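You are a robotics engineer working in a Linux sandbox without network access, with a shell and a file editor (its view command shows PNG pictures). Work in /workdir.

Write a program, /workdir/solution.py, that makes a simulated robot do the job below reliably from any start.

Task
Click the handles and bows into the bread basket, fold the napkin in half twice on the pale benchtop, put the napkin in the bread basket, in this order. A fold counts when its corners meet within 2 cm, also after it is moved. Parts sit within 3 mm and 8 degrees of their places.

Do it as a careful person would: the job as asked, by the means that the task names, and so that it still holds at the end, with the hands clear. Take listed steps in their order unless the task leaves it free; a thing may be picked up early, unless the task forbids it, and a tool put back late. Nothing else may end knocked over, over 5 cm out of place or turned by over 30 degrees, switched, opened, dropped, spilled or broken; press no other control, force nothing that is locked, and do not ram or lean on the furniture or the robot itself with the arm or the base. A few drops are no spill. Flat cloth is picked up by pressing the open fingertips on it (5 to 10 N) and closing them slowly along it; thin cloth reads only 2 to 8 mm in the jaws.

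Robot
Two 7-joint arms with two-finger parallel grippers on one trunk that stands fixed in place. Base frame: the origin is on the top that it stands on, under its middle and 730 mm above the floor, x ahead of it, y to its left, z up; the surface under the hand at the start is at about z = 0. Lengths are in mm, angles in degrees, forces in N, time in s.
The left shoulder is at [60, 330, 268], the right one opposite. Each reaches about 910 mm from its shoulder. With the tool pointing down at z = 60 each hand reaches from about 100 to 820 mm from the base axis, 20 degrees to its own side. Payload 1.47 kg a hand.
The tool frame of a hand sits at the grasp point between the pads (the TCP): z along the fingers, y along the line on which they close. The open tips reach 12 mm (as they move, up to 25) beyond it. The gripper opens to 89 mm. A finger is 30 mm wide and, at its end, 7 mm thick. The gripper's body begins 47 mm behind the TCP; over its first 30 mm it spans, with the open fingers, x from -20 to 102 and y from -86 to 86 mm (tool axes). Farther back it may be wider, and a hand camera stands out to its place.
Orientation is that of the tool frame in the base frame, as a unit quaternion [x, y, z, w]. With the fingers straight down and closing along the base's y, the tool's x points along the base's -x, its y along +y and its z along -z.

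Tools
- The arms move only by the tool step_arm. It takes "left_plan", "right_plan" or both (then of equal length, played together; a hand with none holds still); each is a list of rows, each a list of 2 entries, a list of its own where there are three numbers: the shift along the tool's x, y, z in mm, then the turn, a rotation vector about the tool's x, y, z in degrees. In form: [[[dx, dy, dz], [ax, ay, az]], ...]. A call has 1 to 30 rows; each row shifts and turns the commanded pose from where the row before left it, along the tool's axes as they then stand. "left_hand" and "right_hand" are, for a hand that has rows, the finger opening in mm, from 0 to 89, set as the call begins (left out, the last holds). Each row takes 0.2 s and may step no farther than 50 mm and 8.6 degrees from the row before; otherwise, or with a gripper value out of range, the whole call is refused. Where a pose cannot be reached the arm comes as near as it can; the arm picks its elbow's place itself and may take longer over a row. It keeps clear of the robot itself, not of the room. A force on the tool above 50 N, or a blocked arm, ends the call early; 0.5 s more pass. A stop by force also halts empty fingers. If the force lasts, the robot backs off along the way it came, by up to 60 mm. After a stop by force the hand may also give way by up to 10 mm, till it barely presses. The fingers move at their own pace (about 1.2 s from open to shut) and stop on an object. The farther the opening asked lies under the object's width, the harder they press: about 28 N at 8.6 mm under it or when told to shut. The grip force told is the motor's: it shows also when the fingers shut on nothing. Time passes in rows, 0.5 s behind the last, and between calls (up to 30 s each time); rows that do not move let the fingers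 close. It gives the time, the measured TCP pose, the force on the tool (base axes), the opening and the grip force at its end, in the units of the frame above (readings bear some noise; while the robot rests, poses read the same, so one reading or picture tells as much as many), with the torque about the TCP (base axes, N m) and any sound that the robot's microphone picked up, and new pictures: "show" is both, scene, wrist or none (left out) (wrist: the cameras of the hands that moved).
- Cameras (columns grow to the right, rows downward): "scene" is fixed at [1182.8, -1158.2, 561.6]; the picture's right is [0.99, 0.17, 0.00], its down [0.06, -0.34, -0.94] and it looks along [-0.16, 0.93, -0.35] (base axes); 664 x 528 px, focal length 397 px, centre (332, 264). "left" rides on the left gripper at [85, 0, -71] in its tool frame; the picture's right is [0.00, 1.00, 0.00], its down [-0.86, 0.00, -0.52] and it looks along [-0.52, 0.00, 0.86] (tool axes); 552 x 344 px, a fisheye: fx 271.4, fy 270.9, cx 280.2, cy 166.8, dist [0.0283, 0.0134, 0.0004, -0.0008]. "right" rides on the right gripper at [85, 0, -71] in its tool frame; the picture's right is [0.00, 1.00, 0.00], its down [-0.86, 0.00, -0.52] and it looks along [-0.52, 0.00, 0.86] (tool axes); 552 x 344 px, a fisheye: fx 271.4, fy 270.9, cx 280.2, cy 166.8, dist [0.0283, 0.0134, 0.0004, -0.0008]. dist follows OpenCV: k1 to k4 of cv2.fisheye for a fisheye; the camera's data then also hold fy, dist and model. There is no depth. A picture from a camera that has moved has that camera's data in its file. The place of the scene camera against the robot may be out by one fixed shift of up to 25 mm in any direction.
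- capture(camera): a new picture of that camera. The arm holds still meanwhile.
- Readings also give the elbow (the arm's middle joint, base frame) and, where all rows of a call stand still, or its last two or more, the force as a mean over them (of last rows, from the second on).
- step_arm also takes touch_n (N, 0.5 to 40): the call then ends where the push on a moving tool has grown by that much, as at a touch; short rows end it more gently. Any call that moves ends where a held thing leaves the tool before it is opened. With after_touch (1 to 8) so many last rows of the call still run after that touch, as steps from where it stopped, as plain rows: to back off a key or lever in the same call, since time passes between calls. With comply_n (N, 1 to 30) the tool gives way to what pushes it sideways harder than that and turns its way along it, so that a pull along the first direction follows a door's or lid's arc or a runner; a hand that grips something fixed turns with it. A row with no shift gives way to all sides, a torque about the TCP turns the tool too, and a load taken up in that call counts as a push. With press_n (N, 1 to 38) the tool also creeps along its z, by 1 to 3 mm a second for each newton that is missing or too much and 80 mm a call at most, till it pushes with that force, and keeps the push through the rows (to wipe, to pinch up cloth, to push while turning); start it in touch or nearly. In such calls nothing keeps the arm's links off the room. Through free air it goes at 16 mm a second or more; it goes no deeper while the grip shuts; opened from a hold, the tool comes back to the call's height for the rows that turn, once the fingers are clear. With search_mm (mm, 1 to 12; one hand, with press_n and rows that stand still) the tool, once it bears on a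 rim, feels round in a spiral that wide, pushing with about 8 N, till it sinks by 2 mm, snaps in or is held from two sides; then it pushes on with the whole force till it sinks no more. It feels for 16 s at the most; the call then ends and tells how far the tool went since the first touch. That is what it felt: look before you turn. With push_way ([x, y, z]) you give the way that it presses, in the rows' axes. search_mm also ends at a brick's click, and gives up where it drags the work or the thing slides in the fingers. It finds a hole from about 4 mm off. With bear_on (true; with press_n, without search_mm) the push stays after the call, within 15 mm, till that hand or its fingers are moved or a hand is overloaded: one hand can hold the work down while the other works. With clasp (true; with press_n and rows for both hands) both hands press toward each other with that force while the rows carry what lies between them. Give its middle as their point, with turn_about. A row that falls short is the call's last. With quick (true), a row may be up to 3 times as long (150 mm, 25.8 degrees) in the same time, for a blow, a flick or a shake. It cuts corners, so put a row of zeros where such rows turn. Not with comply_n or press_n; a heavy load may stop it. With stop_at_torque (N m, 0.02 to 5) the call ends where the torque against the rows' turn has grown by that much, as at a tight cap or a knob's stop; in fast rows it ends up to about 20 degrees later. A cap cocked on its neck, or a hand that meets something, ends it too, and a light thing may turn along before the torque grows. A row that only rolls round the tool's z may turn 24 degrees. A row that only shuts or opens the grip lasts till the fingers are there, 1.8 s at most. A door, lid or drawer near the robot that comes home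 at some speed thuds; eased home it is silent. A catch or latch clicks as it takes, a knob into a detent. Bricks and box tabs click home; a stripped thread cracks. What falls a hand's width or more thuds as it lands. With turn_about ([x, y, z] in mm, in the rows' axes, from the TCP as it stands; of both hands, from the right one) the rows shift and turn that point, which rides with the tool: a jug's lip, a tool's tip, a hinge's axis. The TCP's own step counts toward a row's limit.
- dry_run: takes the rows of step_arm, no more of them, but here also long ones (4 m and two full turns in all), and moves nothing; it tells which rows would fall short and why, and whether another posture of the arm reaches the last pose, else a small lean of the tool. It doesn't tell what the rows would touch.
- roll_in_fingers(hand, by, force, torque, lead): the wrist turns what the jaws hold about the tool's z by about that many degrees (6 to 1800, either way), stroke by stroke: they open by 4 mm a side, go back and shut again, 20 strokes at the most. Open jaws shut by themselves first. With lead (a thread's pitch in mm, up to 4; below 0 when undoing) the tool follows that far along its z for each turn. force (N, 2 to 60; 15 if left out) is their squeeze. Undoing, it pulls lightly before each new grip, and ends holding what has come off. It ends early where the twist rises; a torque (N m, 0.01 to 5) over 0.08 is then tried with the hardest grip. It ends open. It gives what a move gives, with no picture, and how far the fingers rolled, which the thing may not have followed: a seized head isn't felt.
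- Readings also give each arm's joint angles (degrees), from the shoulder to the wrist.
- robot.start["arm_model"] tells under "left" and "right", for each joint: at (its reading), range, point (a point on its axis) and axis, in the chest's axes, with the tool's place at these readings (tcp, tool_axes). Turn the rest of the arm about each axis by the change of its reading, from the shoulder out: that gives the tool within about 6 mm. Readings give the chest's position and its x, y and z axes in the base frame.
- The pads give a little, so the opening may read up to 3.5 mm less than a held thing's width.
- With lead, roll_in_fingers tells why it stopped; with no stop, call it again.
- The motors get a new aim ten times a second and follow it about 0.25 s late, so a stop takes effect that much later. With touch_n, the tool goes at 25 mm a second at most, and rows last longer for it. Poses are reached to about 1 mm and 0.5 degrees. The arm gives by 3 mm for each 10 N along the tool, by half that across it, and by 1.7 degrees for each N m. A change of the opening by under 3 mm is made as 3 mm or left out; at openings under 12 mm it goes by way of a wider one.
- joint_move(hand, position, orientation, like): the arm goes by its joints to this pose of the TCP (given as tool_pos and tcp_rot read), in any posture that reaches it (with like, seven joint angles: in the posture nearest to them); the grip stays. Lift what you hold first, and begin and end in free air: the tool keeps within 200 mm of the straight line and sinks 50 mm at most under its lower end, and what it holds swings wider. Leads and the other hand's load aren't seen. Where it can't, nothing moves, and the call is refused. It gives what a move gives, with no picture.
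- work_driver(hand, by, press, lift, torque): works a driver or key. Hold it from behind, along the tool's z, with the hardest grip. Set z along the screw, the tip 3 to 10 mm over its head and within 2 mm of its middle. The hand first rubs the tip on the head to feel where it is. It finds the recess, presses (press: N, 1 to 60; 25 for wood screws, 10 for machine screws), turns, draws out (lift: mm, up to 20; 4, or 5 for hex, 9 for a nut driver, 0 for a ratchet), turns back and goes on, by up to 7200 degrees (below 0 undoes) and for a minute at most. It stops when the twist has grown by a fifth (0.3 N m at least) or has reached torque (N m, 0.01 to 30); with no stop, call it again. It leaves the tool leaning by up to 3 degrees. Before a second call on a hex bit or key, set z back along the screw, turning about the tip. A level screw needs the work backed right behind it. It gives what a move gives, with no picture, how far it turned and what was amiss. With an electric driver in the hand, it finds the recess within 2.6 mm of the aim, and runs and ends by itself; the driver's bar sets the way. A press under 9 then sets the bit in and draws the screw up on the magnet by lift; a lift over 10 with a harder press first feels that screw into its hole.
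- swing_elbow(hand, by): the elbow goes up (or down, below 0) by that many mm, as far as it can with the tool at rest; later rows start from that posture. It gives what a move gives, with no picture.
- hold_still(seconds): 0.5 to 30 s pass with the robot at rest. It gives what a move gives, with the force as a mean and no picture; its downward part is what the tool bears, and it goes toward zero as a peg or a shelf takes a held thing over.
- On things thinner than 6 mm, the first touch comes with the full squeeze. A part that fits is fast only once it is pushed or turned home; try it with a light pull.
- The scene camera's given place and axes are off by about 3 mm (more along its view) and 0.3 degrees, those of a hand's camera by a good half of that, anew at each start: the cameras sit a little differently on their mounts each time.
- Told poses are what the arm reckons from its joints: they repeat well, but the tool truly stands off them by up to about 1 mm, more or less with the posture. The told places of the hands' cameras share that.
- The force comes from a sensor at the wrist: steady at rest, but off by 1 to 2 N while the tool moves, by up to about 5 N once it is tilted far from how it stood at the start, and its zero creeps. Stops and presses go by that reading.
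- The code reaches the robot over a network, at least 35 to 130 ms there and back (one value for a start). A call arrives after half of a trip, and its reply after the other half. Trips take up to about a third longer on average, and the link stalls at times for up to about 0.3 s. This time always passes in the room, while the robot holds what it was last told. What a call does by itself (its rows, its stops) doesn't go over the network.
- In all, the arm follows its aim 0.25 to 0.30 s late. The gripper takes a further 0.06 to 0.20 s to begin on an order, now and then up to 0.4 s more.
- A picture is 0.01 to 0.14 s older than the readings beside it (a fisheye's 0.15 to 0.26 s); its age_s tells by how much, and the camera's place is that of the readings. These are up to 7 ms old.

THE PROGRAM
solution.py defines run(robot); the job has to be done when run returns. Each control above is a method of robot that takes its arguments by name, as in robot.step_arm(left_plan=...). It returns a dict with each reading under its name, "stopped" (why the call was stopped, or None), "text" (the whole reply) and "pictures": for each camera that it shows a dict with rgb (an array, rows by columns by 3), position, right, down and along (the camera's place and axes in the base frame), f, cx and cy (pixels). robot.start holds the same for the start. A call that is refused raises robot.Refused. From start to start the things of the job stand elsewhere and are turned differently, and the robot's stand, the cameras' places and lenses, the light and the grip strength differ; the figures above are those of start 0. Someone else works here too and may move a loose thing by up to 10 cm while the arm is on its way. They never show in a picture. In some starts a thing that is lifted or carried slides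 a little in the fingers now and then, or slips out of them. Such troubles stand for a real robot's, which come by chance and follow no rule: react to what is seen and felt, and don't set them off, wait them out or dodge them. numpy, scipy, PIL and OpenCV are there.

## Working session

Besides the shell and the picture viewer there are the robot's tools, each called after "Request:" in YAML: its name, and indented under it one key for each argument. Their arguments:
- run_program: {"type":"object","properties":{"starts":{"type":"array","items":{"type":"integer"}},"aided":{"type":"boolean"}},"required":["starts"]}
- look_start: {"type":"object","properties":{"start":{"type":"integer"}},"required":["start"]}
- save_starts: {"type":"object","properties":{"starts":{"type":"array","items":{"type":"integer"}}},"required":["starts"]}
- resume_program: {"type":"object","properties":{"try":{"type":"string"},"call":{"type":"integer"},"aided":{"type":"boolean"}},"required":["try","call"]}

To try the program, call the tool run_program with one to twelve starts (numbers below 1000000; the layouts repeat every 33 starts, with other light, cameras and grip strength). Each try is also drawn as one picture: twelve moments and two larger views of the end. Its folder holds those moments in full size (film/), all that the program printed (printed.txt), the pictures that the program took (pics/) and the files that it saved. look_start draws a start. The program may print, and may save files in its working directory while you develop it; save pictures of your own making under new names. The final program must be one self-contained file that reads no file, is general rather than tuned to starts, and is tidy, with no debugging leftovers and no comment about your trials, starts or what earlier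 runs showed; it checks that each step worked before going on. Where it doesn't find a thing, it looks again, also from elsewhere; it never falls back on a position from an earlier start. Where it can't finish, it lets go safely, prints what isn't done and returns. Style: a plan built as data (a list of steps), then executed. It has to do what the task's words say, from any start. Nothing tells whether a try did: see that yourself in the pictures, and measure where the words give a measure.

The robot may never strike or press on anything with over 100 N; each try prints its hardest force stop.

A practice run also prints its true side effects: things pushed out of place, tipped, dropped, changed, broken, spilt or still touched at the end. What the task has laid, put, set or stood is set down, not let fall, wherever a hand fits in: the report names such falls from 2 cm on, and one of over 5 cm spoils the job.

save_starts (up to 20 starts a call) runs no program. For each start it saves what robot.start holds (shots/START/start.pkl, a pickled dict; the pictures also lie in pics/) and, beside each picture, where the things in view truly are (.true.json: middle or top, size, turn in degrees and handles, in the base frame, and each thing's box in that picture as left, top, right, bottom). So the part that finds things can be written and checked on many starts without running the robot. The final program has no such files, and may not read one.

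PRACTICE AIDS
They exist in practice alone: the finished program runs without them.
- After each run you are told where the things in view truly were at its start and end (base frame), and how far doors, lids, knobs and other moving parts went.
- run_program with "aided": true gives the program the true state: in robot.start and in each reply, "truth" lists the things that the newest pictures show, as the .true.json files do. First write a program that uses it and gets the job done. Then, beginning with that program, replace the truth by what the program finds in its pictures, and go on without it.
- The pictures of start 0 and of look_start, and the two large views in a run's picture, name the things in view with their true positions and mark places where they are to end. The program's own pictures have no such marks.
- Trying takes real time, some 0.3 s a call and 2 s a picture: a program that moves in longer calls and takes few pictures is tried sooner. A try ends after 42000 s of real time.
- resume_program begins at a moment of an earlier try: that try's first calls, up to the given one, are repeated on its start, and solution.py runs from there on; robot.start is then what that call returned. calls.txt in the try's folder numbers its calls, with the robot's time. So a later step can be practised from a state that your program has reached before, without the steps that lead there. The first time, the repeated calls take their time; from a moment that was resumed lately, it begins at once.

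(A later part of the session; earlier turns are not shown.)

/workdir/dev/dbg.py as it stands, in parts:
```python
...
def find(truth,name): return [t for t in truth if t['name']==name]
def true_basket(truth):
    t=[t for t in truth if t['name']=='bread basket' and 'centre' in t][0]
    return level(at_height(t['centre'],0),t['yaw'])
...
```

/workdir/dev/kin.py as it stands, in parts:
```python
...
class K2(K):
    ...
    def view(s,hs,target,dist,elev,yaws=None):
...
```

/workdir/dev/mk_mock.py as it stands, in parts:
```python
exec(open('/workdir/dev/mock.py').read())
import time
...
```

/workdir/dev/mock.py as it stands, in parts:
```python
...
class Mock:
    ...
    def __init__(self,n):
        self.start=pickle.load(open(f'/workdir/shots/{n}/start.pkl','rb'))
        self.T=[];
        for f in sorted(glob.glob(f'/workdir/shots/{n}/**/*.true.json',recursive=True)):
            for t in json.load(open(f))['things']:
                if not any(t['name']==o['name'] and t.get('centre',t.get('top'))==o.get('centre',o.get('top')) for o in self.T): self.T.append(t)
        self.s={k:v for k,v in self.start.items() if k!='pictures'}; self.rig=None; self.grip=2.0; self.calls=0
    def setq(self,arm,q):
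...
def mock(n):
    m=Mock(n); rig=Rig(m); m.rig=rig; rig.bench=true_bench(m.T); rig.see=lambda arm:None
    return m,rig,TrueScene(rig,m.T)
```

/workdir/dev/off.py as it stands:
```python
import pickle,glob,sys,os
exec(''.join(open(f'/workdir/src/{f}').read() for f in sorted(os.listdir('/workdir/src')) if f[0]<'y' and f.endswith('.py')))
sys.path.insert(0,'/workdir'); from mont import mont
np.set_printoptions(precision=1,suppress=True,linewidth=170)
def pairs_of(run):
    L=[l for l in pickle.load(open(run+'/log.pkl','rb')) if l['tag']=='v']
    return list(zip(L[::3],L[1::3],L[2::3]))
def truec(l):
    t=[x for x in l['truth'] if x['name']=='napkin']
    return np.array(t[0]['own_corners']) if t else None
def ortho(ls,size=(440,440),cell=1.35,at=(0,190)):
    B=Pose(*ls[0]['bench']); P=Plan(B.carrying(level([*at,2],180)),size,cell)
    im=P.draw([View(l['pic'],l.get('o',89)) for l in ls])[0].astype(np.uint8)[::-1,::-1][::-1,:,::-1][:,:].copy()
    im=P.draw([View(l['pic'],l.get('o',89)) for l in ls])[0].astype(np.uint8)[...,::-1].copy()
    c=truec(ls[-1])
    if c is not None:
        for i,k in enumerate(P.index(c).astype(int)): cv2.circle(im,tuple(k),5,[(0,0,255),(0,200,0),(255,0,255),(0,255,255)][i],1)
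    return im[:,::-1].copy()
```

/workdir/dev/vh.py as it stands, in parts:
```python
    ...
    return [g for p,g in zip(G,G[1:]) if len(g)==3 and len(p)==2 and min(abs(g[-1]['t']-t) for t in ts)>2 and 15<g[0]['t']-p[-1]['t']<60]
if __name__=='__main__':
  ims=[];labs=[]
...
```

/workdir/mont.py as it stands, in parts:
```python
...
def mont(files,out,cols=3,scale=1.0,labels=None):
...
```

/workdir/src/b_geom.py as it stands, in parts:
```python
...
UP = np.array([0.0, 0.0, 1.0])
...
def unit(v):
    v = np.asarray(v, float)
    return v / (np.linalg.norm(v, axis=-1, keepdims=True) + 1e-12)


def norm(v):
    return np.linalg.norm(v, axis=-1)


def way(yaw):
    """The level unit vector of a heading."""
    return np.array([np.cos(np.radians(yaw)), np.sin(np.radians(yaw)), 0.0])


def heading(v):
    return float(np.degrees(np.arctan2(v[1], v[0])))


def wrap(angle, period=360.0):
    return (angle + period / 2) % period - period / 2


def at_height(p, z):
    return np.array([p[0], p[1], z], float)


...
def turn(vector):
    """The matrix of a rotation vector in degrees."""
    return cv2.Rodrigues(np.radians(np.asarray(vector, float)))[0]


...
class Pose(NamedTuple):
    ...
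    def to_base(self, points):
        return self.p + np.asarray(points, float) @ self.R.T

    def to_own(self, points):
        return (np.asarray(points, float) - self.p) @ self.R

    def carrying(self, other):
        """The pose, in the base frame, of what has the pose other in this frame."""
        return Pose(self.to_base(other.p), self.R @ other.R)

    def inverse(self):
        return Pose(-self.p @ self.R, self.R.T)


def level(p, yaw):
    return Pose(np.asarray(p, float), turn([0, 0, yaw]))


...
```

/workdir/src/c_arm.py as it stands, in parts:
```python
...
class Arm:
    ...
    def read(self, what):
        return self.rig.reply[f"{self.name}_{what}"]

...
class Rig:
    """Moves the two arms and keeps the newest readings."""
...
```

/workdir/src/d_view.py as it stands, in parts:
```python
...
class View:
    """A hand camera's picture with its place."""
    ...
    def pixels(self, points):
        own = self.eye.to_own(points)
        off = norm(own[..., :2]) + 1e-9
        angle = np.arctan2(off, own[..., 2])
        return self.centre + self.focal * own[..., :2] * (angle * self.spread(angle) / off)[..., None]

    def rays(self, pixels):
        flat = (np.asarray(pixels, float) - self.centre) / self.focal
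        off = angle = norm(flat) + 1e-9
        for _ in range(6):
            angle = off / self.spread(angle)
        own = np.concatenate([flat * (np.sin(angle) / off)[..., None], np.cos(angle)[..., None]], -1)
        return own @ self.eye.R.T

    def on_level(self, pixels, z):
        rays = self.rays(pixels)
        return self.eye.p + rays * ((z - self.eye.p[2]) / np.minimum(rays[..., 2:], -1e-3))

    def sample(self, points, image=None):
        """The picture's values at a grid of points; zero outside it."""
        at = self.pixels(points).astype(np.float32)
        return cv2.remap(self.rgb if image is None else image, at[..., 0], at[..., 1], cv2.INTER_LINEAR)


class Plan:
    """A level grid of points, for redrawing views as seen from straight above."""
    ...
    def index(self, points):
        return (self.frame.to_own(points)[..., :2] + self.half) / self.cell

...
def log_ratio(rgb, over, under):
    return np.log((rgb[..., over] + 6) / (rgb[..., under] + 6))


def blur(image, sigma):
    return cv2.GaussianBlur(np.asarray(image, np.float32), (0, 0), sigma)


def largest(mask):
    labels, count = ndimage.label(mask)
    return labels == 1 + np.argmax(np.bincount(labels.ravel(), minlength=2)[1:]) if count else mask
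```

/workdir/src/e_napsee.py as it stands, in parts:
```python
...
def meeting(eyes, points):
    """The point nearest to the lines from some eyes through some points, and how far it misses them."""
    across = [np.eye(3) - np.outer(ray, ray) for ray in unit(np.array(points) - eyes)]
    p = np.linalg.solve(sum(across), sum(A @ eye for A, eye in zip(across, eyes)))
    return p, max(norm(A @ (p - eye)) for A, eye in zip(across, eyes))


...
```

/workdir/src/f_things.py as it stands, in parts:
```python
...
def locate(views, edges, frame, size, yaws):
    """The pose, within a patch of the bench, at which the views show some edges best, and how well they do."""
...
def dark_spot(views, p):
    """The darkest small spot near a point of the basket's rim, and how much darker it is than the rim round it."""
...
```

View /tmp/m.png

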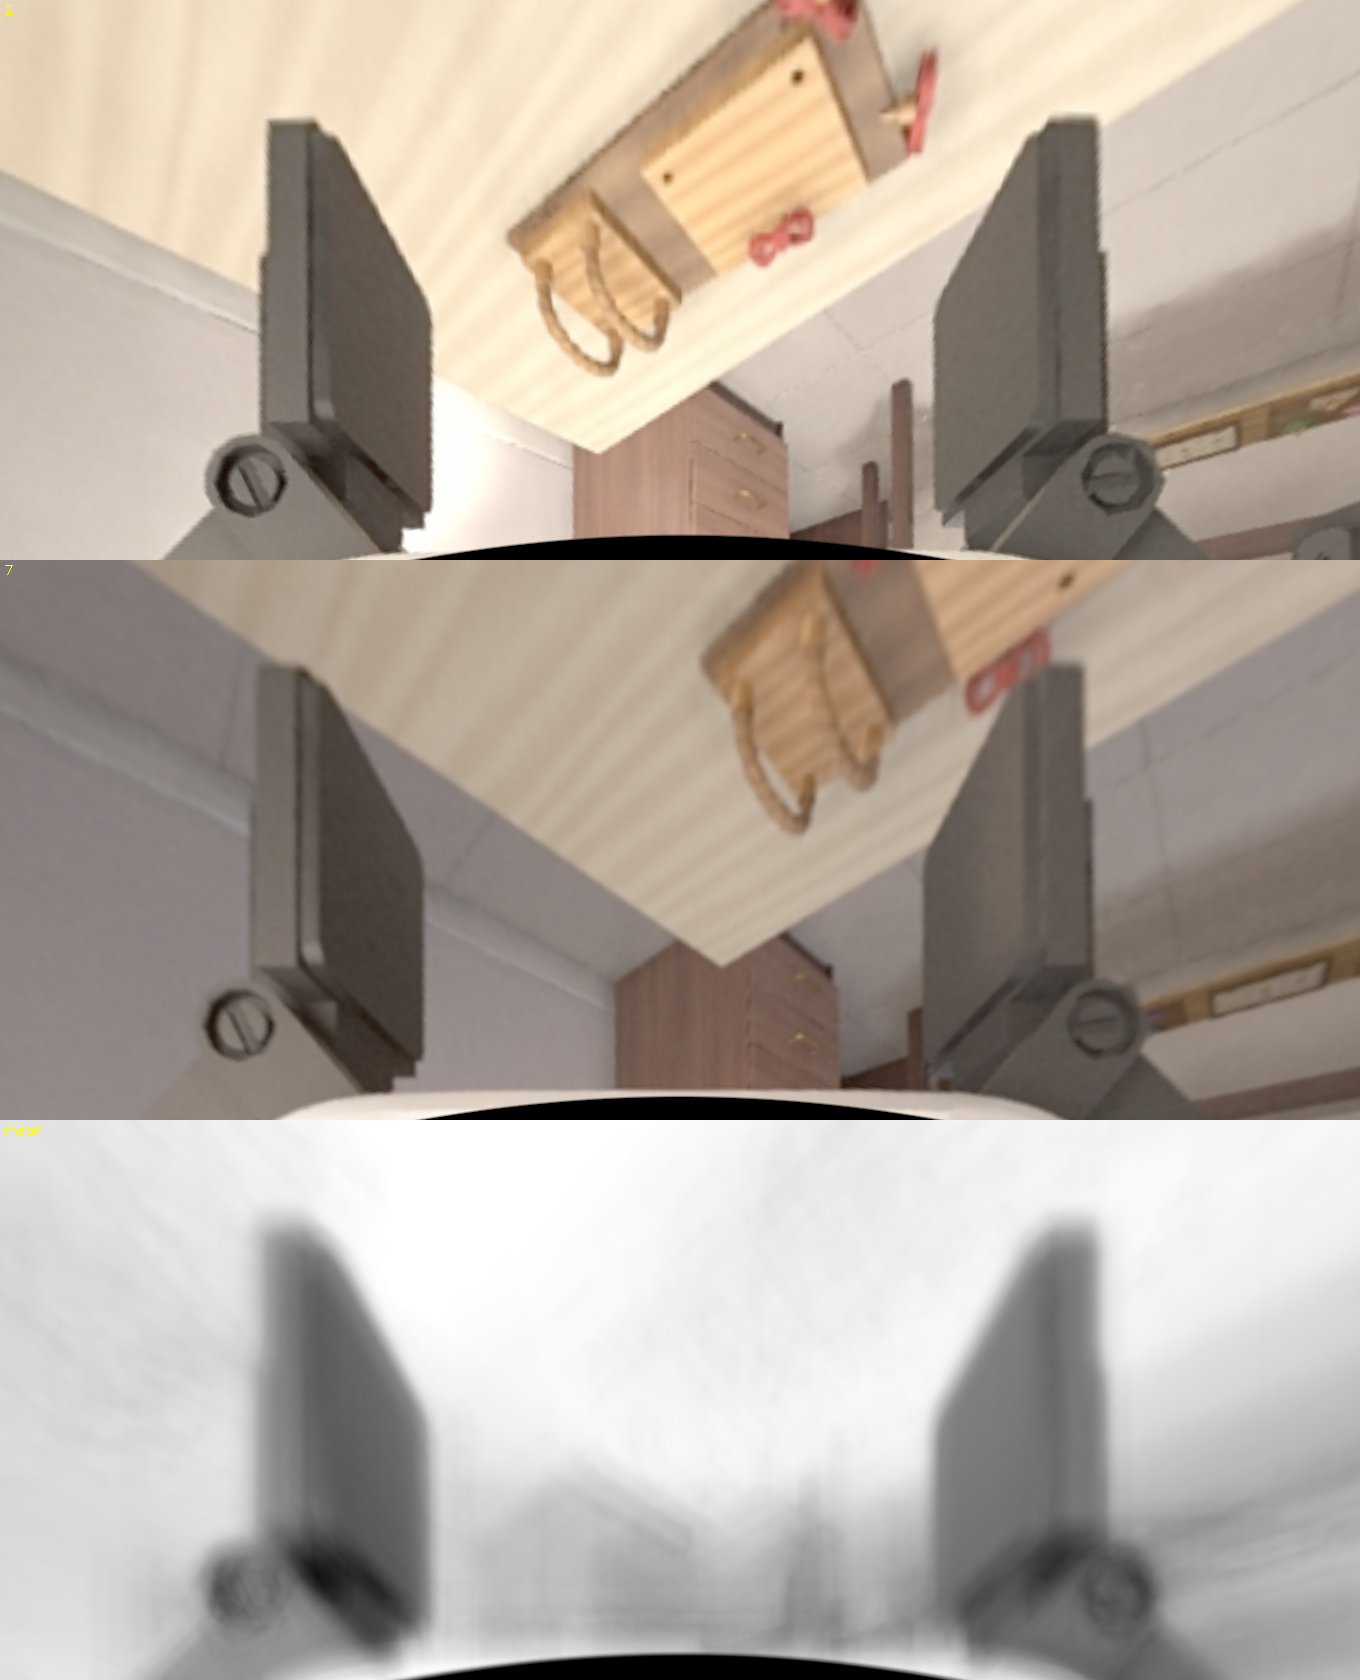

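```bash
cd /workdir; cat > /tmp/cal.py <<'E'
exec(open('/workdir/dev/mock.py').read())
def seg(par):
    yo,yl,zt,yi,zp,xf=par; S=[]
    S+= [((15,yo,z),(0,-1,0)) for z in np.linspace(-3,10,8)]
    S+= [((15,yl,z),(0,-1,0)) for z in np.linspace(-25,-9,8)]
    S+= [((15,y,zt),(0,0,-1)) for y in np.linspace(46.5,50.5,6)]
    S+= [((x,44.4,zp),(0,0.7,-0.7)) for x in np.linspace(-11,11,12)]
    S+= [((-15,yi,z),(0,1,0)) for z in np.linspace(-24,6,14)]
    S=np.array(S,float); return np.concatenate([S,S*[1,-1,1]])
def edge_offsets(v,tool,S,rng=4):
    t=np.arange(-rng,rng+.01,0.1)
    prof=v.sample(tool.to_base(S[:,None,0]+t[:,None]*S[:,None,1]),v.tones)[...,1]
    prof=np.exp(prof*0.7)
    g=-ndimage.gaussian_filter1d(prof,4,axis=1,order=1,mode='nearest'); k=g.argmax(1)
    return t[k],g.max(1)/prof.mean(1)
def fit(v,tool,S):
    # returns pose correction of the tool as the camera sees it
    x=np.zeros(6); eye=tool.inverse().carrying(v.eye).p
    def T(x): R=turn(x[3:]); return tool.carrying(Pose(eye-R@eye+x[:3],R))
    for rng in(4.5,2,1):
        off,w=edge_offsets(v,T(x),S,rng); w=np.minimum(w/0.012,1).clip(0)
        P=T(x).to_base(S[:,0]+off[:,None]*S[:,1]); px=v.pixels(P)
        tang=np.where(np.abs(S[:,1,1:2])==1,[0,0,1.],np.where(np.abs(S[:,1,2:3])==1,[0,1.,0],[1.,0,0]))
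        d=unit(v.pixels(T(x).to_base(S[:,0]+tang))-v.pixels(T(x).to_base(S[:,0]))); n=d[:,::-1]*[1,-1]
        res=lambda y:np.r_[w*((v.pixels(T(y).to_base(S[:,0]))-px)*n).sum(1)/0.7,y[:3]/1.3,y[3:]/0.25]
        x=optimize.least_squares(res,x,loss='soft_l1').x
    off,w=edge_offsets(v,T(x),S,1)
    return x,T(x),off,w
if __name__=='__main__':
    par=np.array([51.8,52.8,12.3,44.4,10.5,0]); D=[]
    for n in range(33):
        m=Mock(n); rig=Rig(m)
        for arm in rig.arms: D.append((n,arm.name,View(m.start['pictures'][arm.name],89),arm.pose))
    for it in range(3):
        S=seg(par); X=[];O=[]
        for n,a,v,tool in D:
            x,T,off,w=fit(v,tool,S); X.append(x); O.append(np.where(w>0.008,off,np.nan))
        X=np.array(X); raw=np.array([edge_offsets(v,tool,S)[0] for n,a,v,tool in D]); O=np.array(O)
        idx=np.cumsum([0,8,8,6,12,14]); f=lambda A:[round(float(np.nanmedian(np.c_[A[:,a:b],A[:,48+a:48+b]])),2) for a,b in zip(idx,idx[1:])]
        r=f(O); print('mean',X.mean(0).round(2).tolist(),'sd',X.std(0).round(2).tolist(),'res',r,'raw',f(raw),'rms',np.nanstd(O))
        if it==0: r=f(raw)
        par[:5]+=[-r[0],-r[1],-r[2],r[4],-r[3]*1.4]; print(par.round(2).tolist())
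    pickle.dump({(n,a):(x,tool.inverse().carrying(v.eye),fit(v,tool,S)[1].inverse().carrying(v.eye)) for (n,a,v,tool),x in zip(D,X)} and {(n,a):[tuple(tool.inverse().carrying(v.eye)),tuple(fit(v,tool,S)[1].inverse().carrying(v.eye))] for (n,a,v,tool) in D},open('/tmp/cal.pkl','wb'))
E
python3 /tmp/cal.py; cat > /tmp/a.py <<'E'
exec(open('/workdir/dev/mock.py').read())
C=pickle.load(open('/tmp/cal.pkl','rb')); E0=[];E1=[]
for r in sorted(glob.glob('/workdir/runs/01[23]_*')):
    L=pickle.load(open(r+'/log.pkl','rb')); s=r[-11:]; n=int(r.split('start')[1])
    for l in L:
        if l['tag'] not in('board','basket'): continue
        told,real=(Pose(*x) for x in C[n,l['hand']])
        for k in(0,1):
            v=View(l['pic'],89)
            if k: v.eye=v.eye.carrying(told.inverse()).carrying(real)
            if l['tag']=='board':
                b=find(l['truth'],'handle board')[0]; T=level(at_height(b['centre'],0),b['yaw'])
                P,sc=locate([v],BOARD_EDGES,T,(400,300),[0])
            else:
                T=true_basket(l['truth']); P,sc=locate([v],BASKET_EDGES,T,(400,400),[0])
            e=((P.p-T.p)@v.eye.R)[:2]; (E0,E1)[k].append(e); s+=f' {e}'
        s+=' |'
    print(s)
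print(np.mean(E0,0),np.std(E0,0),np.mean(E1,0),np.std(E1,0))
E
python3 /tmp/a.py
```

```text
mean [0.65, 0.37, 0.26, 0.13, -0.1, 0.12] sd [1.19, 1.1, 1.71, 0.45, 0.13, 0.23] res [-0.1, -0.0, 0.7, -0.2, 0.2] raw [-0.5, -0.4, 0.5, -0.2, 0.4] rms 0.2973923035720265
[52.3, 53.2, 11.8, 44.8, 10.78, 0.0]
mean [0.11, 0.26, 0.22, 0.11, -0.11, 0.07] sd [1.2, 1.03, 1.78, 0.43, 0.15, 0.15] res [-0.0, -0.0, 0.2, -0.1, 0.1] raw [-0.1, -0.1, 0.0, -0.1, 0.0] rms 0.18403902158931054
[52.3, 53.2, 11.6, 44.9, 10.92, 0.0]
mean [0.06, 0.25, 0.14, 0.12, -0.05, 0.06] sd [1.22, 1.02, 1.78, 0.42, 0.13, 0.15] res [-0.0, -0.0, 0.1, -0.0, -0.0] raw [-0.1, -0.1, -0.15, 0.0, -0.1] rms 0.14541779268653085
[52.3, 53.2, 11.5, 44.9, 10.92, 0.0]
/012_start1 [ 1.9 -0.4] [ 0.6 -2.1] | [ 1.7 -0.4] [ 0.8 -2. ] | [1.5 0.4] [-0.8  0.5] |
012_start13 [-0.2 -0.5] [ 0.1 -0.9] | [-1.3  0.3] [-1.2  0.1] | [-1.2  0.2] [-1.2  0.2] |
012_start14 [-3.6 -1.1] [ 0.7 -1.3] | [-2.4 -2.2] [ 1.2 -2.7] | [-2. -2.] [ 2.6 -2. ] |
012_start19 [ 1.8 -3.4] [ 2.4 -1.5] | [ 1.6 -2.2] [ 2.2 -0.1] |
012_start21 [-1.2 -1.9] [ 0.9 -1.1] | [-0.4 -1.9] [ 2.1 -1.3] | [-1.8 -1.2] [0.5 0. ] |
/012_start4 [-2.  -1.5] [-2.6 -1.9] | [-0.1 -1.5] [-0.8 -2. ] | [-0.6 -2.7] [-1.7 -3.1] |
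013_start14 [-2.3 -0.7] [ 2.1 -0.9] | [-3.  -2.4] [ 0.6 -3.2] |
013_start17 [ 4.5 -1.3] [-0.2 -0.7] | [-2.9  1.8] [ 0.4 -2.1] | [-2.5  1.3] [ 0.5 -1.3] |
013_start18 [ 0.5 -1.6] [1.8 1.1] | [ 1.5 -2.9] [ 2.  -0.6] |
/013_start2 [-2.4  0.1] [-2.4 -1.7] | [-1.3 -0.8] [-1.2 -2.4] | [-1.8  0.6] [0.1 0.8] |
013_start20 [0.8 0.2] [-0.7  0.3] | [-1.  -2.2] [-0.4 -1.7] | [-1.6 -1.6] [-0.6 -0.8] |
013_start22 [-0.3 -0.8] [-0.3 -0.2] | [-3.4  1.5] [-1.9 -3.2] | [-1.4  3.7] [-0.  -1.1] |
013_start26 [-3.  -3.9] [-3.7 -1.1] | [-1.7 -4.4] [-2.5 -1.5] | [ 0.4 -2.7] [-1.8 -1.2] |
013_start29 [-2.   0.3] [-2.7 -0.6] | [ 1.2 -0.5] [2.  0.9] | [-0.2 -2.5] [ 0.6 -1.1] |
/013_start3 [-0.7 -0.8] [ 1.2 -1.7] | [-0.1 -1.6] [ 1.9 -2.4] | [-2.8  0.6] [-0.9 -0.3] |
/013_start5 [-1.5  2.1] [-0.5 -1.1] | [-1.3  0.9] [-0.8 -1.9] | [-1.6  0.9] [-1.  -2.3] |
/013_start6 [-0.6  0.5] [-1.9 -2.3] | [-0.2  0.3] [-1.3 -2.5] | [0.1 1.2] [-1.1 -1.9] |
/013_start7 [-6.3 -3.3] [-4.4 -4.1] | [-4.1 -2.2] [-2.1 -3. ] | [-3.  -0.2] [-1.2 -1. ] |
[-1.  -0.8] [1.8 1.6] [-0.3 -1.3] [1.6 1.1]
```

```bash
cd /workdir; cat > /tmp/a.py <<'E'
src=open('/tmp/cal.py').read().split("if __name__")[0]
exec(src.replace('y[:3]/1.3,y[3:]/0.25','y[:3]/PS,y[3:]/PA').replace('/0.7,','/PN,').replace("loss='soft_l1'","loss=LOSS"))
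S=seg([52.3,53.2,11.5,44.9,10.92,0]); OBS=[]; ST={}
BH=np.array([[5,35,22],[50,-35,22],[95,35,22]],float)
for r in sorted(glob.glob('/workdir/runs/01[23]_*')):
    L=pickle.load(open(r+'/log.pkl','rb')); n=int(r.split('start')[1]); m=Mock(n); rig=Rig(m)
    for arm in rig.arms: ST[n,arm.name]=(View(m.start['pictures'][arm.name],89),arm.pose)
    for l in L:
        v=View(l['pic'],89)
        if l['tag'] in('board','bow') and find(l['truth'],'handle board'):
            b=find(l['truth'],'handle board')[0]; T=level(at_height(b['centre'],0),b['yaw']); H=T.to_base(BH)
        elif l['tag']=='basket': H=true_basket(l['truth']).to_base(HOLES)
        else: continue
        for h in H:
            p,d=dark_spot([v],h); p,d=dark_spot([v],p)
            if d>0.45: OBS.append((n,l['hand'],v,v.pixels(p),h,norm(h-v.eye.p)))
print(len(OBS))
def ev(C):
    out=[]
    for n,a,v,px,h,d in OBS:
        e0=v.eye
        if C: v.eye=e0.carrying(C[n,a])
        own=v.eye.to_own(h); ray=v.rays(px)@v.eye.R; out.append(np.r_[(ray*norm(own)-own)[:2],d]); v.eye=e0
    o=np.array(out); return ' '.join(f'{o[k,:2].mean(0).round(2).tolist()} sd{o[k,:2].std(0).round(2).tolist()}' for k in(o[:,2]<240,o[:,2]>240))
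print('none',ev(None))
for PS,PA,PN,LOSS in[(1.3,.25,.7,'soft_l1'),(1.3,.05,.7,'linear'),(1.3,.2,2,'linear'),(1.0,.4,2,'linear'),(1.0,.4,.7,'linear'),(0.7,.5,2,'linear')]:
    C={k:tool.inverse().carrying(v.eye).inverse().carrying(fit(v,tool,S)[1].inverse().carrying(v.eye)) for k,(v,tool) in ST.items() if any(o[:2]==k for o in OBS)}
    print(PS,PA,PN,ev(C))
# best possible: fit on truth
X=[];C={}
for k in ST:
    O=[o for o in OBS if o[:2]==k]
    if len(O)<6: C[k]=Pose(np.zeros(3),np.eye(3)); continue
    def res(x):
        out=[]
        for n,a,v,px,h,d in O:
            own=v.eye.carrying(Pose(x[:3],turn(x[3:]))).to_own(h); ray=v.rays(px)@v.eye.R; out+=list((ray*norm(own)-own)[:2]/0.7)
        return np.r_[out,x[:3]/2,x[3:]/0.6]
    x=optimize.least_squares(res,np.zeros(6)).x; X.append(x); C[k]=Pose(x[:3],turn(x[3:]))
print('truthfit',ev(C),np.std(X,0).round(2).tolist())
E
python3 /tmp/a.py
```

```text
377
none [-0.02, -0.26] sd[1.7, 1.62] [-0.87, -0.41] sd[1.51, 1.65]
1.3 0.25 0.7 [0.32, -0.51] sd[1.87, 1.39] [-0.22, -0.84] sd[1.28, 0.94]
1.3 0.05 0.7 [-0.05, -0.48] sd[1.39, 1.39] [-0.7, -0.75] sd[1.33, 1.08]
1.3 0.2 2 [-0.02, -0.5] sd[1.4, 1.4] [-0.66, -0.83] sd[1.32, 1.11]
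1.0 0.4 2 [0.11, -0.56] sd[1.61, 1.53] [-0.53, -1.14] sd[1.39, 1.45]
1.0 0.4 0.7 [0.3, -0.5] sd[1.71, 1.44] [-0.01, -0.88] sd[1.66, 1.14]
0.7 0.5 2 [0.14, -0.62] sd[1.7, 1.71] [-0.49, -1.4] sd[1.52, 2.04]
truthfit [0.27, 0.02] sd[1.06, 1.07] [-0.03, -0.02] sd[0.55, 0.6] [1.36, 1.44, 1.64, 0.26, 0.23, 0.22]
```

```bash
cd /workdir; cat > /tmp/a.py <<'E'
exec(open('/workdir/dev/mock.py').read())
ims=[];labs=[]
for r in ('013_start2','013_start3','013_start5','013_start17','013_start20','013_start7','012_start21','013_start22'):
    L=pickle.load(open(f'/workdir/runs/{r}/log.pkl','rb'))
    for l in [l for l in L if l['tag']=='bow'][1::2]:
        v=View(l['pic'],89); bows=find(l['truth'],'twine bow')
        b=min(bows,key=lambda t:norm(v.pixels(np.array(t['centre']))-v.centre))
        c=v.pixels(np.array(b['centre'],float)).astype(int); im=cv2.getRectSubPix(v.rgb,(100,100),(float(c[0]),float(c[1])))
        rg,gb=log_ratio(im,0,1),log_ratio(im,1,2); RG,GB=np.median(log_ratio(v.rgb,0,1)),np.median(log_ratio(v.rgb,1,2))
        red=rg-0.5*gb; red0=np.median(log_ratio(v.rgb,0,1)-0.5*log_ratio(v.rgb,1,2))
        m=red>red0+0.45; ref=np.median(im[m],0); rel=np.log((im+6)/(ref+6))
        g=lambda x:cv2.cvtColor((x*255).clip(0,255).astype(np.uint8),cv2.COLOR_GRAY2BGR)
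        ims.append(np.vstack([im.astype(np.uint8)[...,::-1],g((red-red0+0.1)/1.0),g((rel[...,1]-rel[...,2])/0.7),g((rel[...,0]+1)/2)])); labs.append('')
        print(r[-7:],ref.round(),'%.2f %.2f'%(red0,np.median(red[m])-red0),end=' | ')
mont(ims,'/tmp/m.png',12,1.6,labs)
E
python3 /tmp/a.py
```

```text
_start2 [156.  58.  48.] 0.03 0.80 | _start2 [173.  69.  57.] 0.04 0.77 | _start2 [175.  68.  58.] 0.03 0.79 | _start3 [121.  52.  48.] 0.01 0.78 | _start3 [128.  55.  50.] 0.02 0.79 | _start3 [138.  60.  55.] 0.02 0.76 | _start5 [122.  51.  49.] 0.03 0.77 | _start5 [144.  60.  58.] 0.03 0.79 | _start5 [134.  56.  53.] 0.03 0.79 | start17 [127.  51.  48.] -0.00 0.82 | start17 [124.  51.  47.] 0.03 0.78 | start17 [130.  52.  50.] 0.00 0.81 | start20 [118.  48.  44.] 0.06 0.76 | start20 [146.  61.  58.] 0.05 0.77 | start20 [127.  50.  47.] 0.07 0.77 | _start7 [133.  49.  44.] 0.07 0.79 | _start7 [152.  54.  48.] 0.07 0.79 | _start7 [136.  50.  45.] 0.06 0.81 | start21 [147.  58.  51.] 0.06 0.79 | start21 [181.  71.  66.] 0.06 0.80 | start21 [149.  57.  52.] 0.06 0.82 | start22 [150.  54.  46.] 0.02 0.79 | start22 [108.  42.  35.] 0.03 0.78 | start22 [111.  41.  34.] 0.03 0.81 | 
```

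View /tmp/m.png

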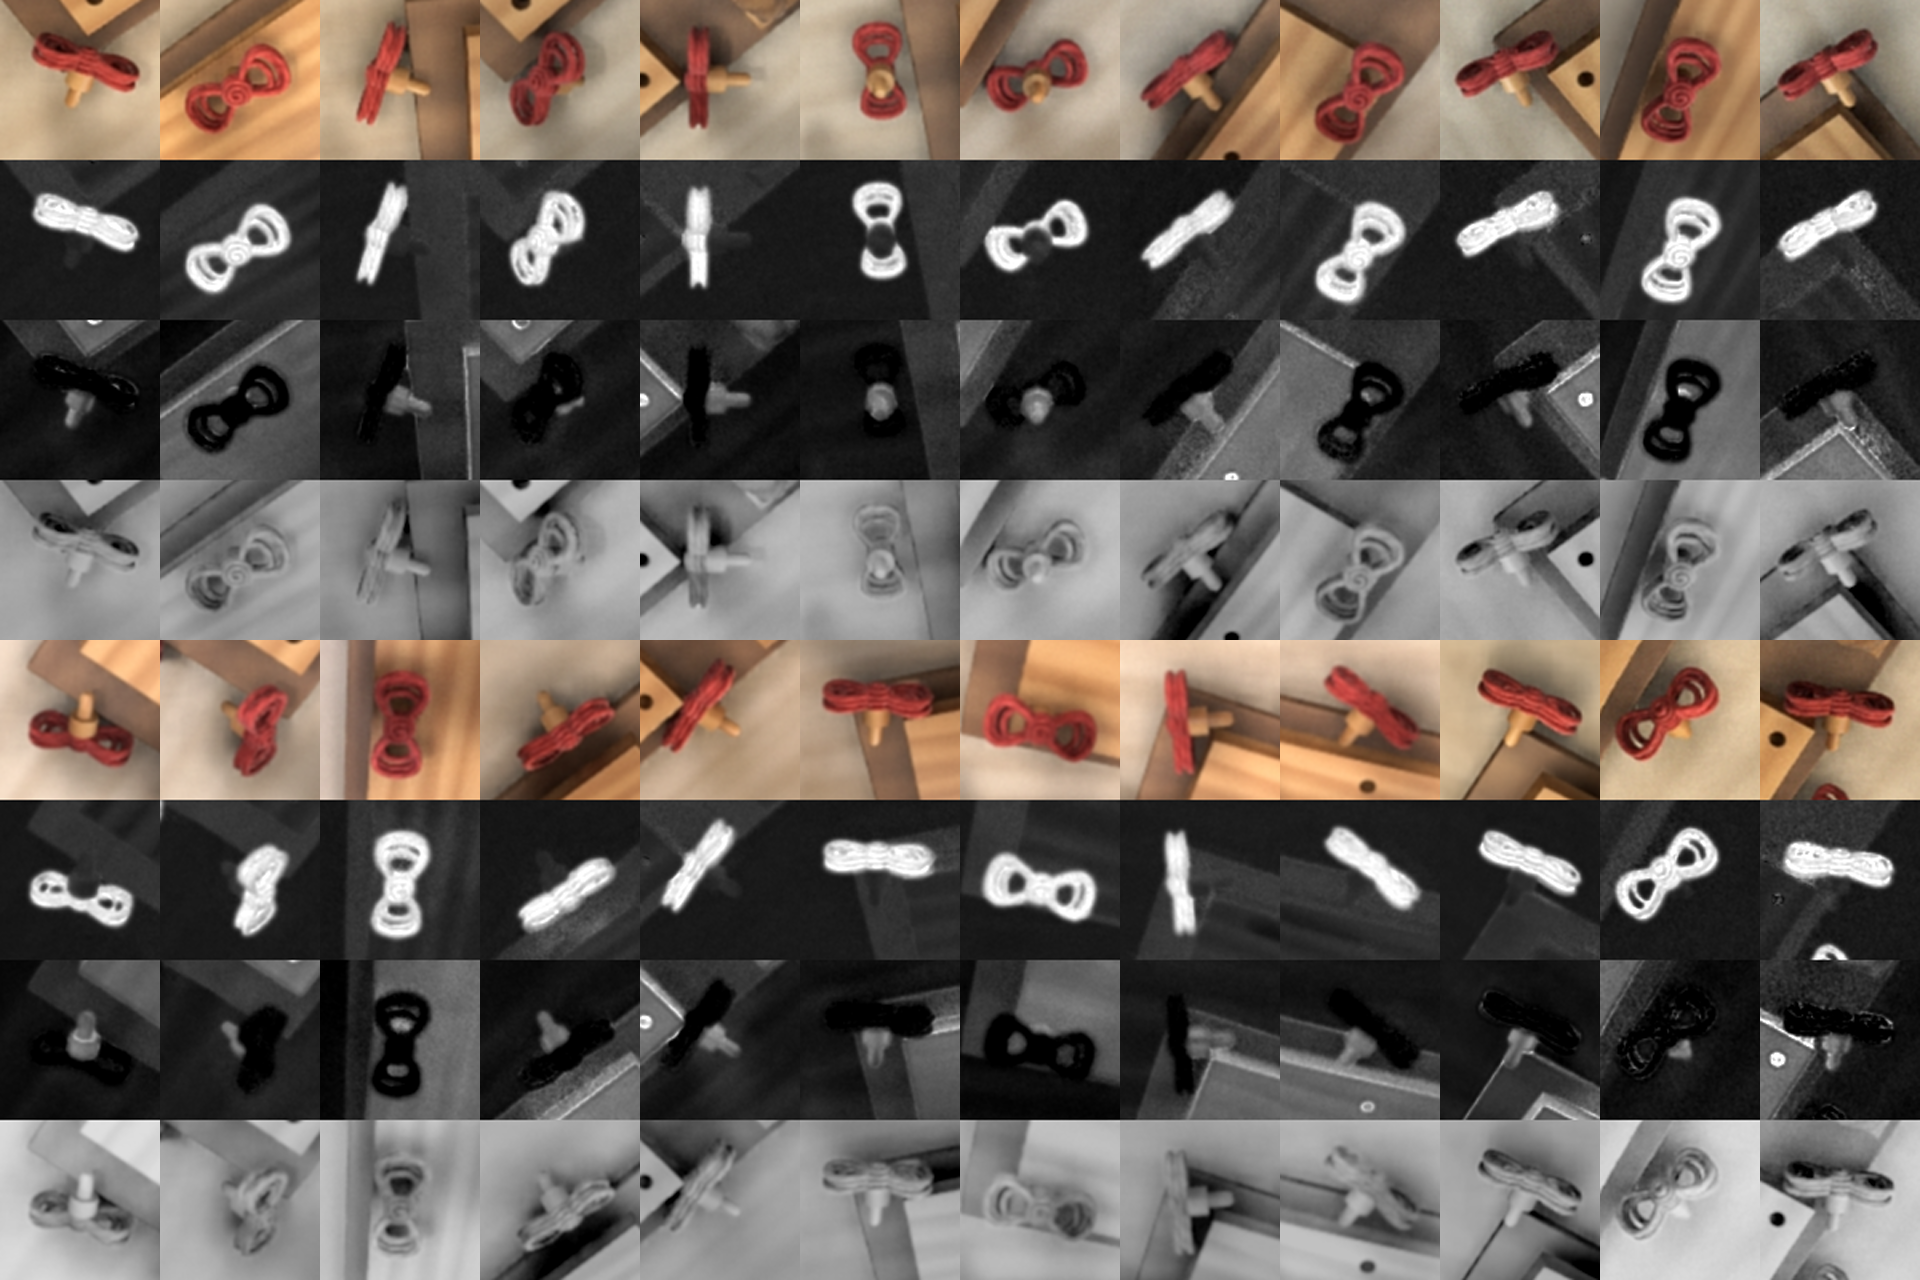

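```bash
cd /workdir; cat > /tmp/a.py <<'E'
exec(open('/workdir/dev/mock.py').read())
ims=[];labs=[]
for r in sorted(glob.glob('/workdir/runs/01[23]_*')):
    L=pickle.load(open(r+'/log.pkl','rb'))
    for l in [l for l in L if l['tag']=='bow']:
        v=View(l['pic'],89); bows=find(l['truth'],'twine bow')
        b=min(bows,key=lambda t:norm(v.pixels(np.array(t['centre']))-v.centre))
        if v.eye.R[2,2]>-0.99 or b['tilt'] not in(0,90) or b['centre'][2] not in(25,19): continue
        z=33 if b['tilt']==0 else 19
        P=Plan(level(at_height(b['centre'],z),b['yaw']),(60,60),0.15); im=v.sample(P.points); red=log_ratio(im,0,1)-0.5*log_ratio(im,1,2)>0.45
        c=P.points[ndimage.binary_fill_holes(largest(red))].mean(0)
        P=Plan(level(c,b['yaw']),(60,60),0.15); im=v.sample(P.points).astype(np.uint8)[...,::-1].copy()
        for k in range(-25,26,5):
            for j in range(-25,26,5): cv2.circle(im,tuple(P.index(P.frame.to_base([k,j,0])).round().astype(int)),1,(255,255,0),-1)
        if sum(x==b['tilt'] for x in labs)<4: ims.append(im); labs.append(b['tilt'])
mont(ims,'/tmp/m.png',4,1,[str(l) for l in labs])
E
python3 /tmp/a.py
```

```text
(no output)
```

View /tmp/m.png

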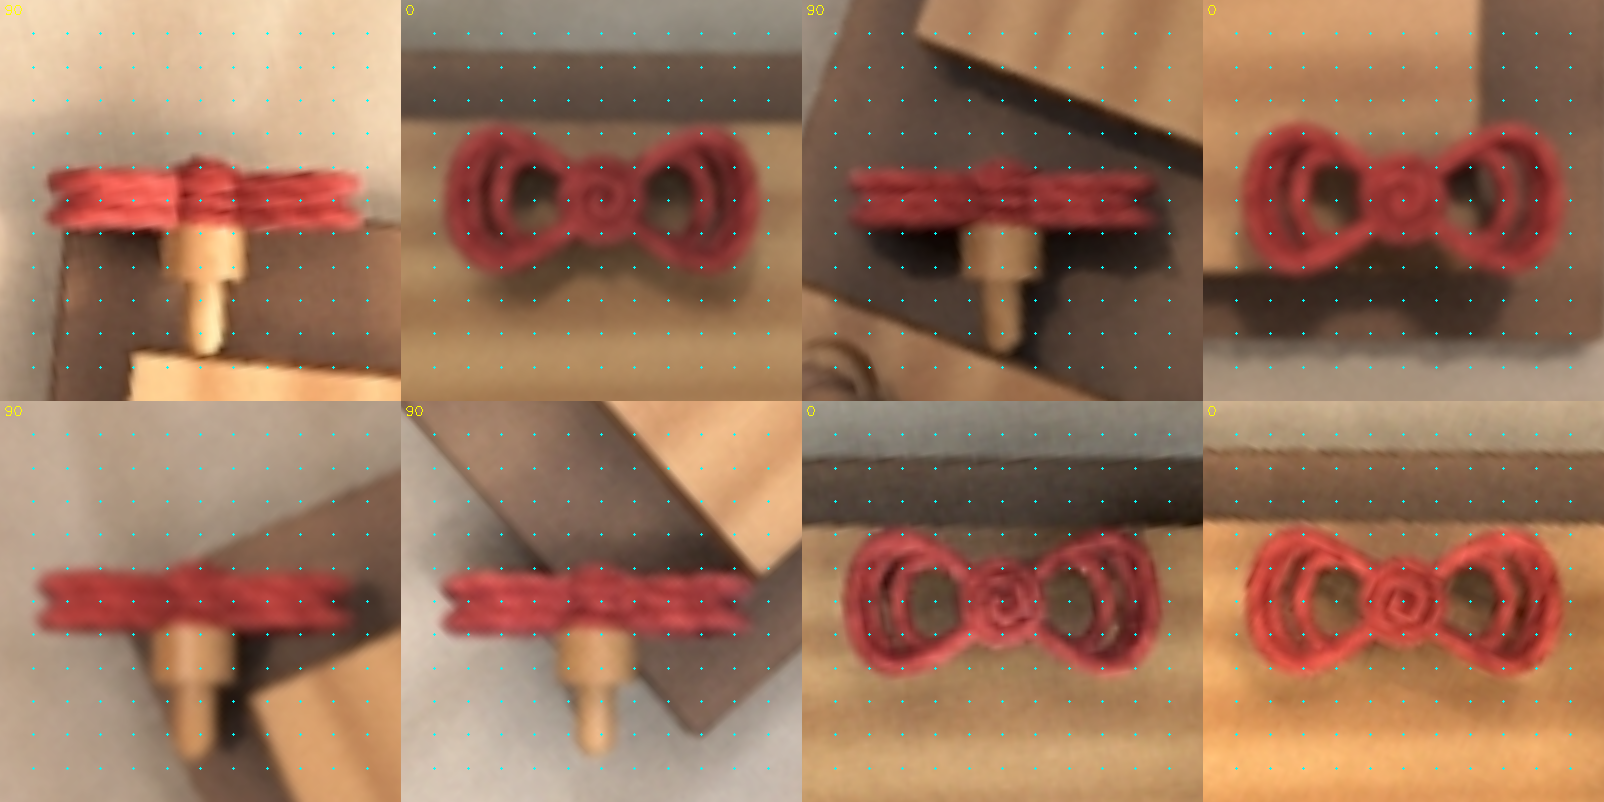

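```bash
cd /workdir; cat > src/g_bow.py <<'E'
# ---------------------------------------------------------------- seeing the bows
# A bow's frame: the origin in the middle of its loops, x along them, the peg along -z.

def cylinder(radius, *heights):
    return np.array([radius * way(angle) + z * UP for angle in range(0, 360, 30) for z in heights])


LOOP = np.array([(5, 3.3), (10, 6.7), (15, 9), (19, 7.9), (21.2, 4), (21.7, 0)])
LOOP = np.vstack([LOOP, LOOP[-2::-1] * [1, -1]])
TWINE = np.array([np.c_[LOOP * [side * long, wide], [z] * len(LOOP)] for side in (1, -1)
                  for long, wide, z in ((1, 1, 2.5), (1, 1, -2.5), (0.88, 0.9, 0), (0.76, 0.7, 0))])
KNOT = np.vstack([cylinder(6.2, -4, 4), cylinder(3, 5.8)])
COLLAR, PEG = cylinder(5.9, -4, -12), np.vstack([cylinder(2.8, -12, -21), cylinder(1.5, -23)])
BOW = np.vstack([TWINE.reshape(-1, 3), KNOT, COLLAR, PEG])


def redness(rgb):
    """From 0 for all else to 1 for the bows' twine."""
    return ((log_ratio(rgb, 0, 1) - 0.5 * log_ratio(rgb, 1, 2) - 0.3) / 0.4).clip(0, 1) * (rgb[..., 0] > 25)


class BowSight:
    """The part of a view that shows a bow."""
    ZOOM = 2

    def __init__(self, view, p):
        self.view, self.scale = view, self.ZOOM * view.focal[0] / norm(p - view.eye.p)      # pixels to a mm
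        self.size = int(80 * self.scale)
        self.corner = view.pixels(p) - self.size / 2 / self.ZOOM
        at = np.dstack(np.meshgrid(*[np.arange(self.size) / self.ZOOM] * 2)) + self.corner
        red, warmth, self.free = (cv2.remap(image.astype(np.float32), at.astype(np.float32), None, cv2.INTER_LINEAR)
                                  for image in (redness(view.rgb), view.tones[..., 0], view.free))
        wood = ((warmth - np.median(warmth[red >= 0.9 * red.max()]) - 0.14) / 0.16).clip(0, 1)
        self.twine, self.wood = (2 * red - 1) * self.free, (wood - blur(wood, 5 * self.scale) - red - 0.1) * self.free

    def match(self, pose):
        """The area, in square mm, over which a bow drawn at a pose agrees with the picture, less that where it doesn't."""
        at = (16 * self.ZOOM * (self.view.pixels(pose.to_base(BOW)) - self.corner)).astype(np.int32)
        twine, knot, collar, peg = np.split(at, np.cumsum([TWINE.size // 3, len(KNOT), len(COLLAR)]))
        drawn = np.zeros((self.size, self.size), np.uint8)
        behind = pose.to_own(self.view.eye.p)[2] > 0
        for layer in (2, 1) if behind else (1, 2):
            for part in (collar, peg) if layer == 2 else (knot,):
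                cv2.fillConvexPoly(drawn, cv2.convexHull(part), layer, shift=4)
            if layer == 1:
                cv2.polylines(drawn, twine.reshape(len(TWINE), -1, 2), False, 1, round(3.2 * self.scale) - 1, shift=4)
        return (self.twine[drawn == 1].sum() + self.wood[drawn == 2].sum()) / self.scale ** 2


def fit_bow(sights, guess, spreads, rounds):
    """The pose near a guess that suits the sights best, and how well. Spreads: of shifts and turns along its own axes."""
    spreads = np.array(spreads, float)
    free = np.flatnonzero(spreads)

    def pose(x):
        change = np.zeros(6)
        change[free] = x * spreads[free]
        return guess.carrying(Pose(change[:3], turn(change[3:])))

    best = optimize.minimize(lambda x: x @ x / 2 - np.mean([sight.match(pose(x)) for sight in sights]), np.zeros(len(free)),
                             method="Nelder-Mead", options=dict(initial_simplex=np.eye(len(free) + 1, len(free)), maxfev=rounds))
    return pose(best.x), -best.fun


def bow_at(views, p):
    """The pose of the bow that lies at a point, and how well it suits the views."""
    sights = [BowSight(view, p) for view in views if view.sample(p[None, None], view.free).all()]
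    tries = [Pose(p, turn([0, 0, yaw]) @ turn([0, pitch, 0]) @ turn([roll, 0, 0])) for yaw in range(0, 180, 15)
             for pitch in (-30, 0, 30) for roll in range(0, 360, 45)]
    tries.sort(key=lambda pose: -sum(sight.match(pose) for sight in sights))
    fits = [fit_bow(sights, pose, (2, 2, 2, 15, 10, 8), 80) for pose in tries[:6]]
    for _ in range(2):
        best = max(fits, key=lambda fit: fit[1])[0]
        fits = [fit_bow(sights, best.carrying(Pose(np.zeros(3), turn([over, 0, 0]))), (1, 1, 1, 6, 4, 3), 150) for over in (0, 180)]
    return max(fits, key=lambda fit: fit[1])


E
cat > /tmp/a.py <<'E'
exec(open('/workdir/dev/mock.py').read())
ims=[];labs=[]
for r in sorted(glob.glob('/workdir/runs/01[23]_*')):
    L=[l for l in pickle.load(open(r+'/log.pkl','rb')) if l['tag']=='bow']
    for a,b in zip(L[::2],L[1::2]):
        vs=[View(l['pic'],89) for l in(a,b)]; v=vs[0]; bows=find(a['truth'],'twine bow')
        T=min(bows,key=lambda t:norm(v.pixels(np.array(t['centre']))-v.centre)); c=np.array(T['centre'],float)
        if T['tilt'] in(0,90,180) and len(labs)>8: continue
        pts=[]
        for v in vs:
            red=redness(v.rgb)>0.5; yy,xx=np.nonzero(red); k=norm(np.c_[xx,yy]-v.pixels(c))<45; pts.append(v.on_level(np.c_[xx,yy][k].mean(0),10))
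        p,miss=meeting(np.array([v.eye.p for v in vs]),pts); t=time.time()
        P,s=bow_at(vs,p)
        print(r[-7:],'tilt',T['tilt'],'%.0f'%np.degrees(np.arccos(P.R[2,2])),'dyaw %.0f'%wrap(heading(P.R[:,0])-T['yaw'],180),'pitch %.0f'%np.degrees(np.arcsin(P.R[2,0])),'z %.1f'%P.p[2],'err',P.to_base([0,0,-9.5])-c,'low %.1f'%P.to_base(BOW)[:,2].min(),'s %.0f'%s,'%.1fs'%(time.time()-t))
        for v in vs:
            im=v.rgb.astype(np.uint8)[...,::-1]; o=v.pixels(P.p)-45; im=cv2.warpAffine(im,np.array([[3,0,-3*o[0]],[0,3,-3*o[1]]]),(270,270))
            for q in (v.pixels(P.to_base(BOW))-o)*3: cv2.circle(im,tuple(q.astype(int)),1,(255,255,0),-1)
            ims.append(im)
        labs+=[str(T['tilt']),'']
mont(ims,'/tmp/m.png',10,0.7,labs)
E
python3 /tmp/a.py
```

```text
_start1 tilt 180 178 dyaw 0 pitch 1 z 2.6 err [ 0.1 -2.5 -1.9] low -3.3 s 498 0.5s
_start1 tilt 91 88 dyaw -1 pitch 1 z 9.2 err [-0.4 -3.4 -2.1] low -0.1 s 446 0.5s
_start1 tilt 90 91 dyaw 0 pitch -1 z 16.7 err [ 0.3 -3.5 -2.1] low 7.3 s 402 0.4s
start13 tilt 99 96 dyaw 0 pitch 6 z 17.3 err [ 0.1 -0.3 -1.7] low 6.6 s 402 0.4s
start13 tilt 99 96 dyaw 0 pitch 27 z 15.6 err [ 0.2  0.6 -1.3] low -0.4 s 357 0.4s
start19 tilt 105 106 dyaw 2 pitch 8 z 9.4 err [ 1.   1.4 -2. ] low -2.0 s 447 0.4s
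start19 tilt 98 96 dyaw -1 pitch -17 z 11.0 err [ 0.3  1.4 -4.1] low -2.3 s 441 0.4s
_start4 tilt 103 104 dyaw 1 pitch -14 z 11.9 err [-0.6  0.6 -2.8] low -0.8 s 484 0.4s
_start2 tilt 91 91 dyaw -1 pitch 12 z 2.3 err [-0.8 -2.3 -8.5] low -9.7 s 328 0.5s
start20 tilt 98 98 dyaw 0 pitch -13 z 13.3 err [-1.8 -0.5 -1.4] low 0.9 s 463 0.4s
start20 tilt 49 48 dyaw -0 pitch -21 z 12.7 err [-2.3  0.2 -3.6] low -3.6 s 565 0.4s
start22 tilt 91 94 dyaw -0 pitch 2 z 17.3 err [ 2.8 -0.1  7. ] low 7.7 s 385 0.4s
start22 tilt 56 59 dyaw 0 pitch 7 z 20.0 err [ 1.9 -1.   6.2] low 6.9 s 443 0.5s
start29 tilt 76 76 dyaw 1 pitch -20 z 11.4 err [-0.5 -1.8 -5. ] low -2.8 s 466 0.4s
_start3 tilt 52 53 dyaw 0 pitch -19 z 17.0 err [1.4 0.  1.3] low 2.0 s 534 0.5s
_start5 tilt 96 98 dyaw 0 pitch -1 z 13.4 err [-1.  -1.   2.6] low 3.9 s 352 0.4s
_start6 tilt 54 55 dyaw -1 pitch 13 z 7.9 err [-3.4 -2.4 -6.6] low -6.6 s 539 0.4s
_start7 tilt 53 51 dyaw 1 pitch -4 z 14.7 err [ 1.1  2.7 -1.2] low -0.8 s 564 0.4s
```

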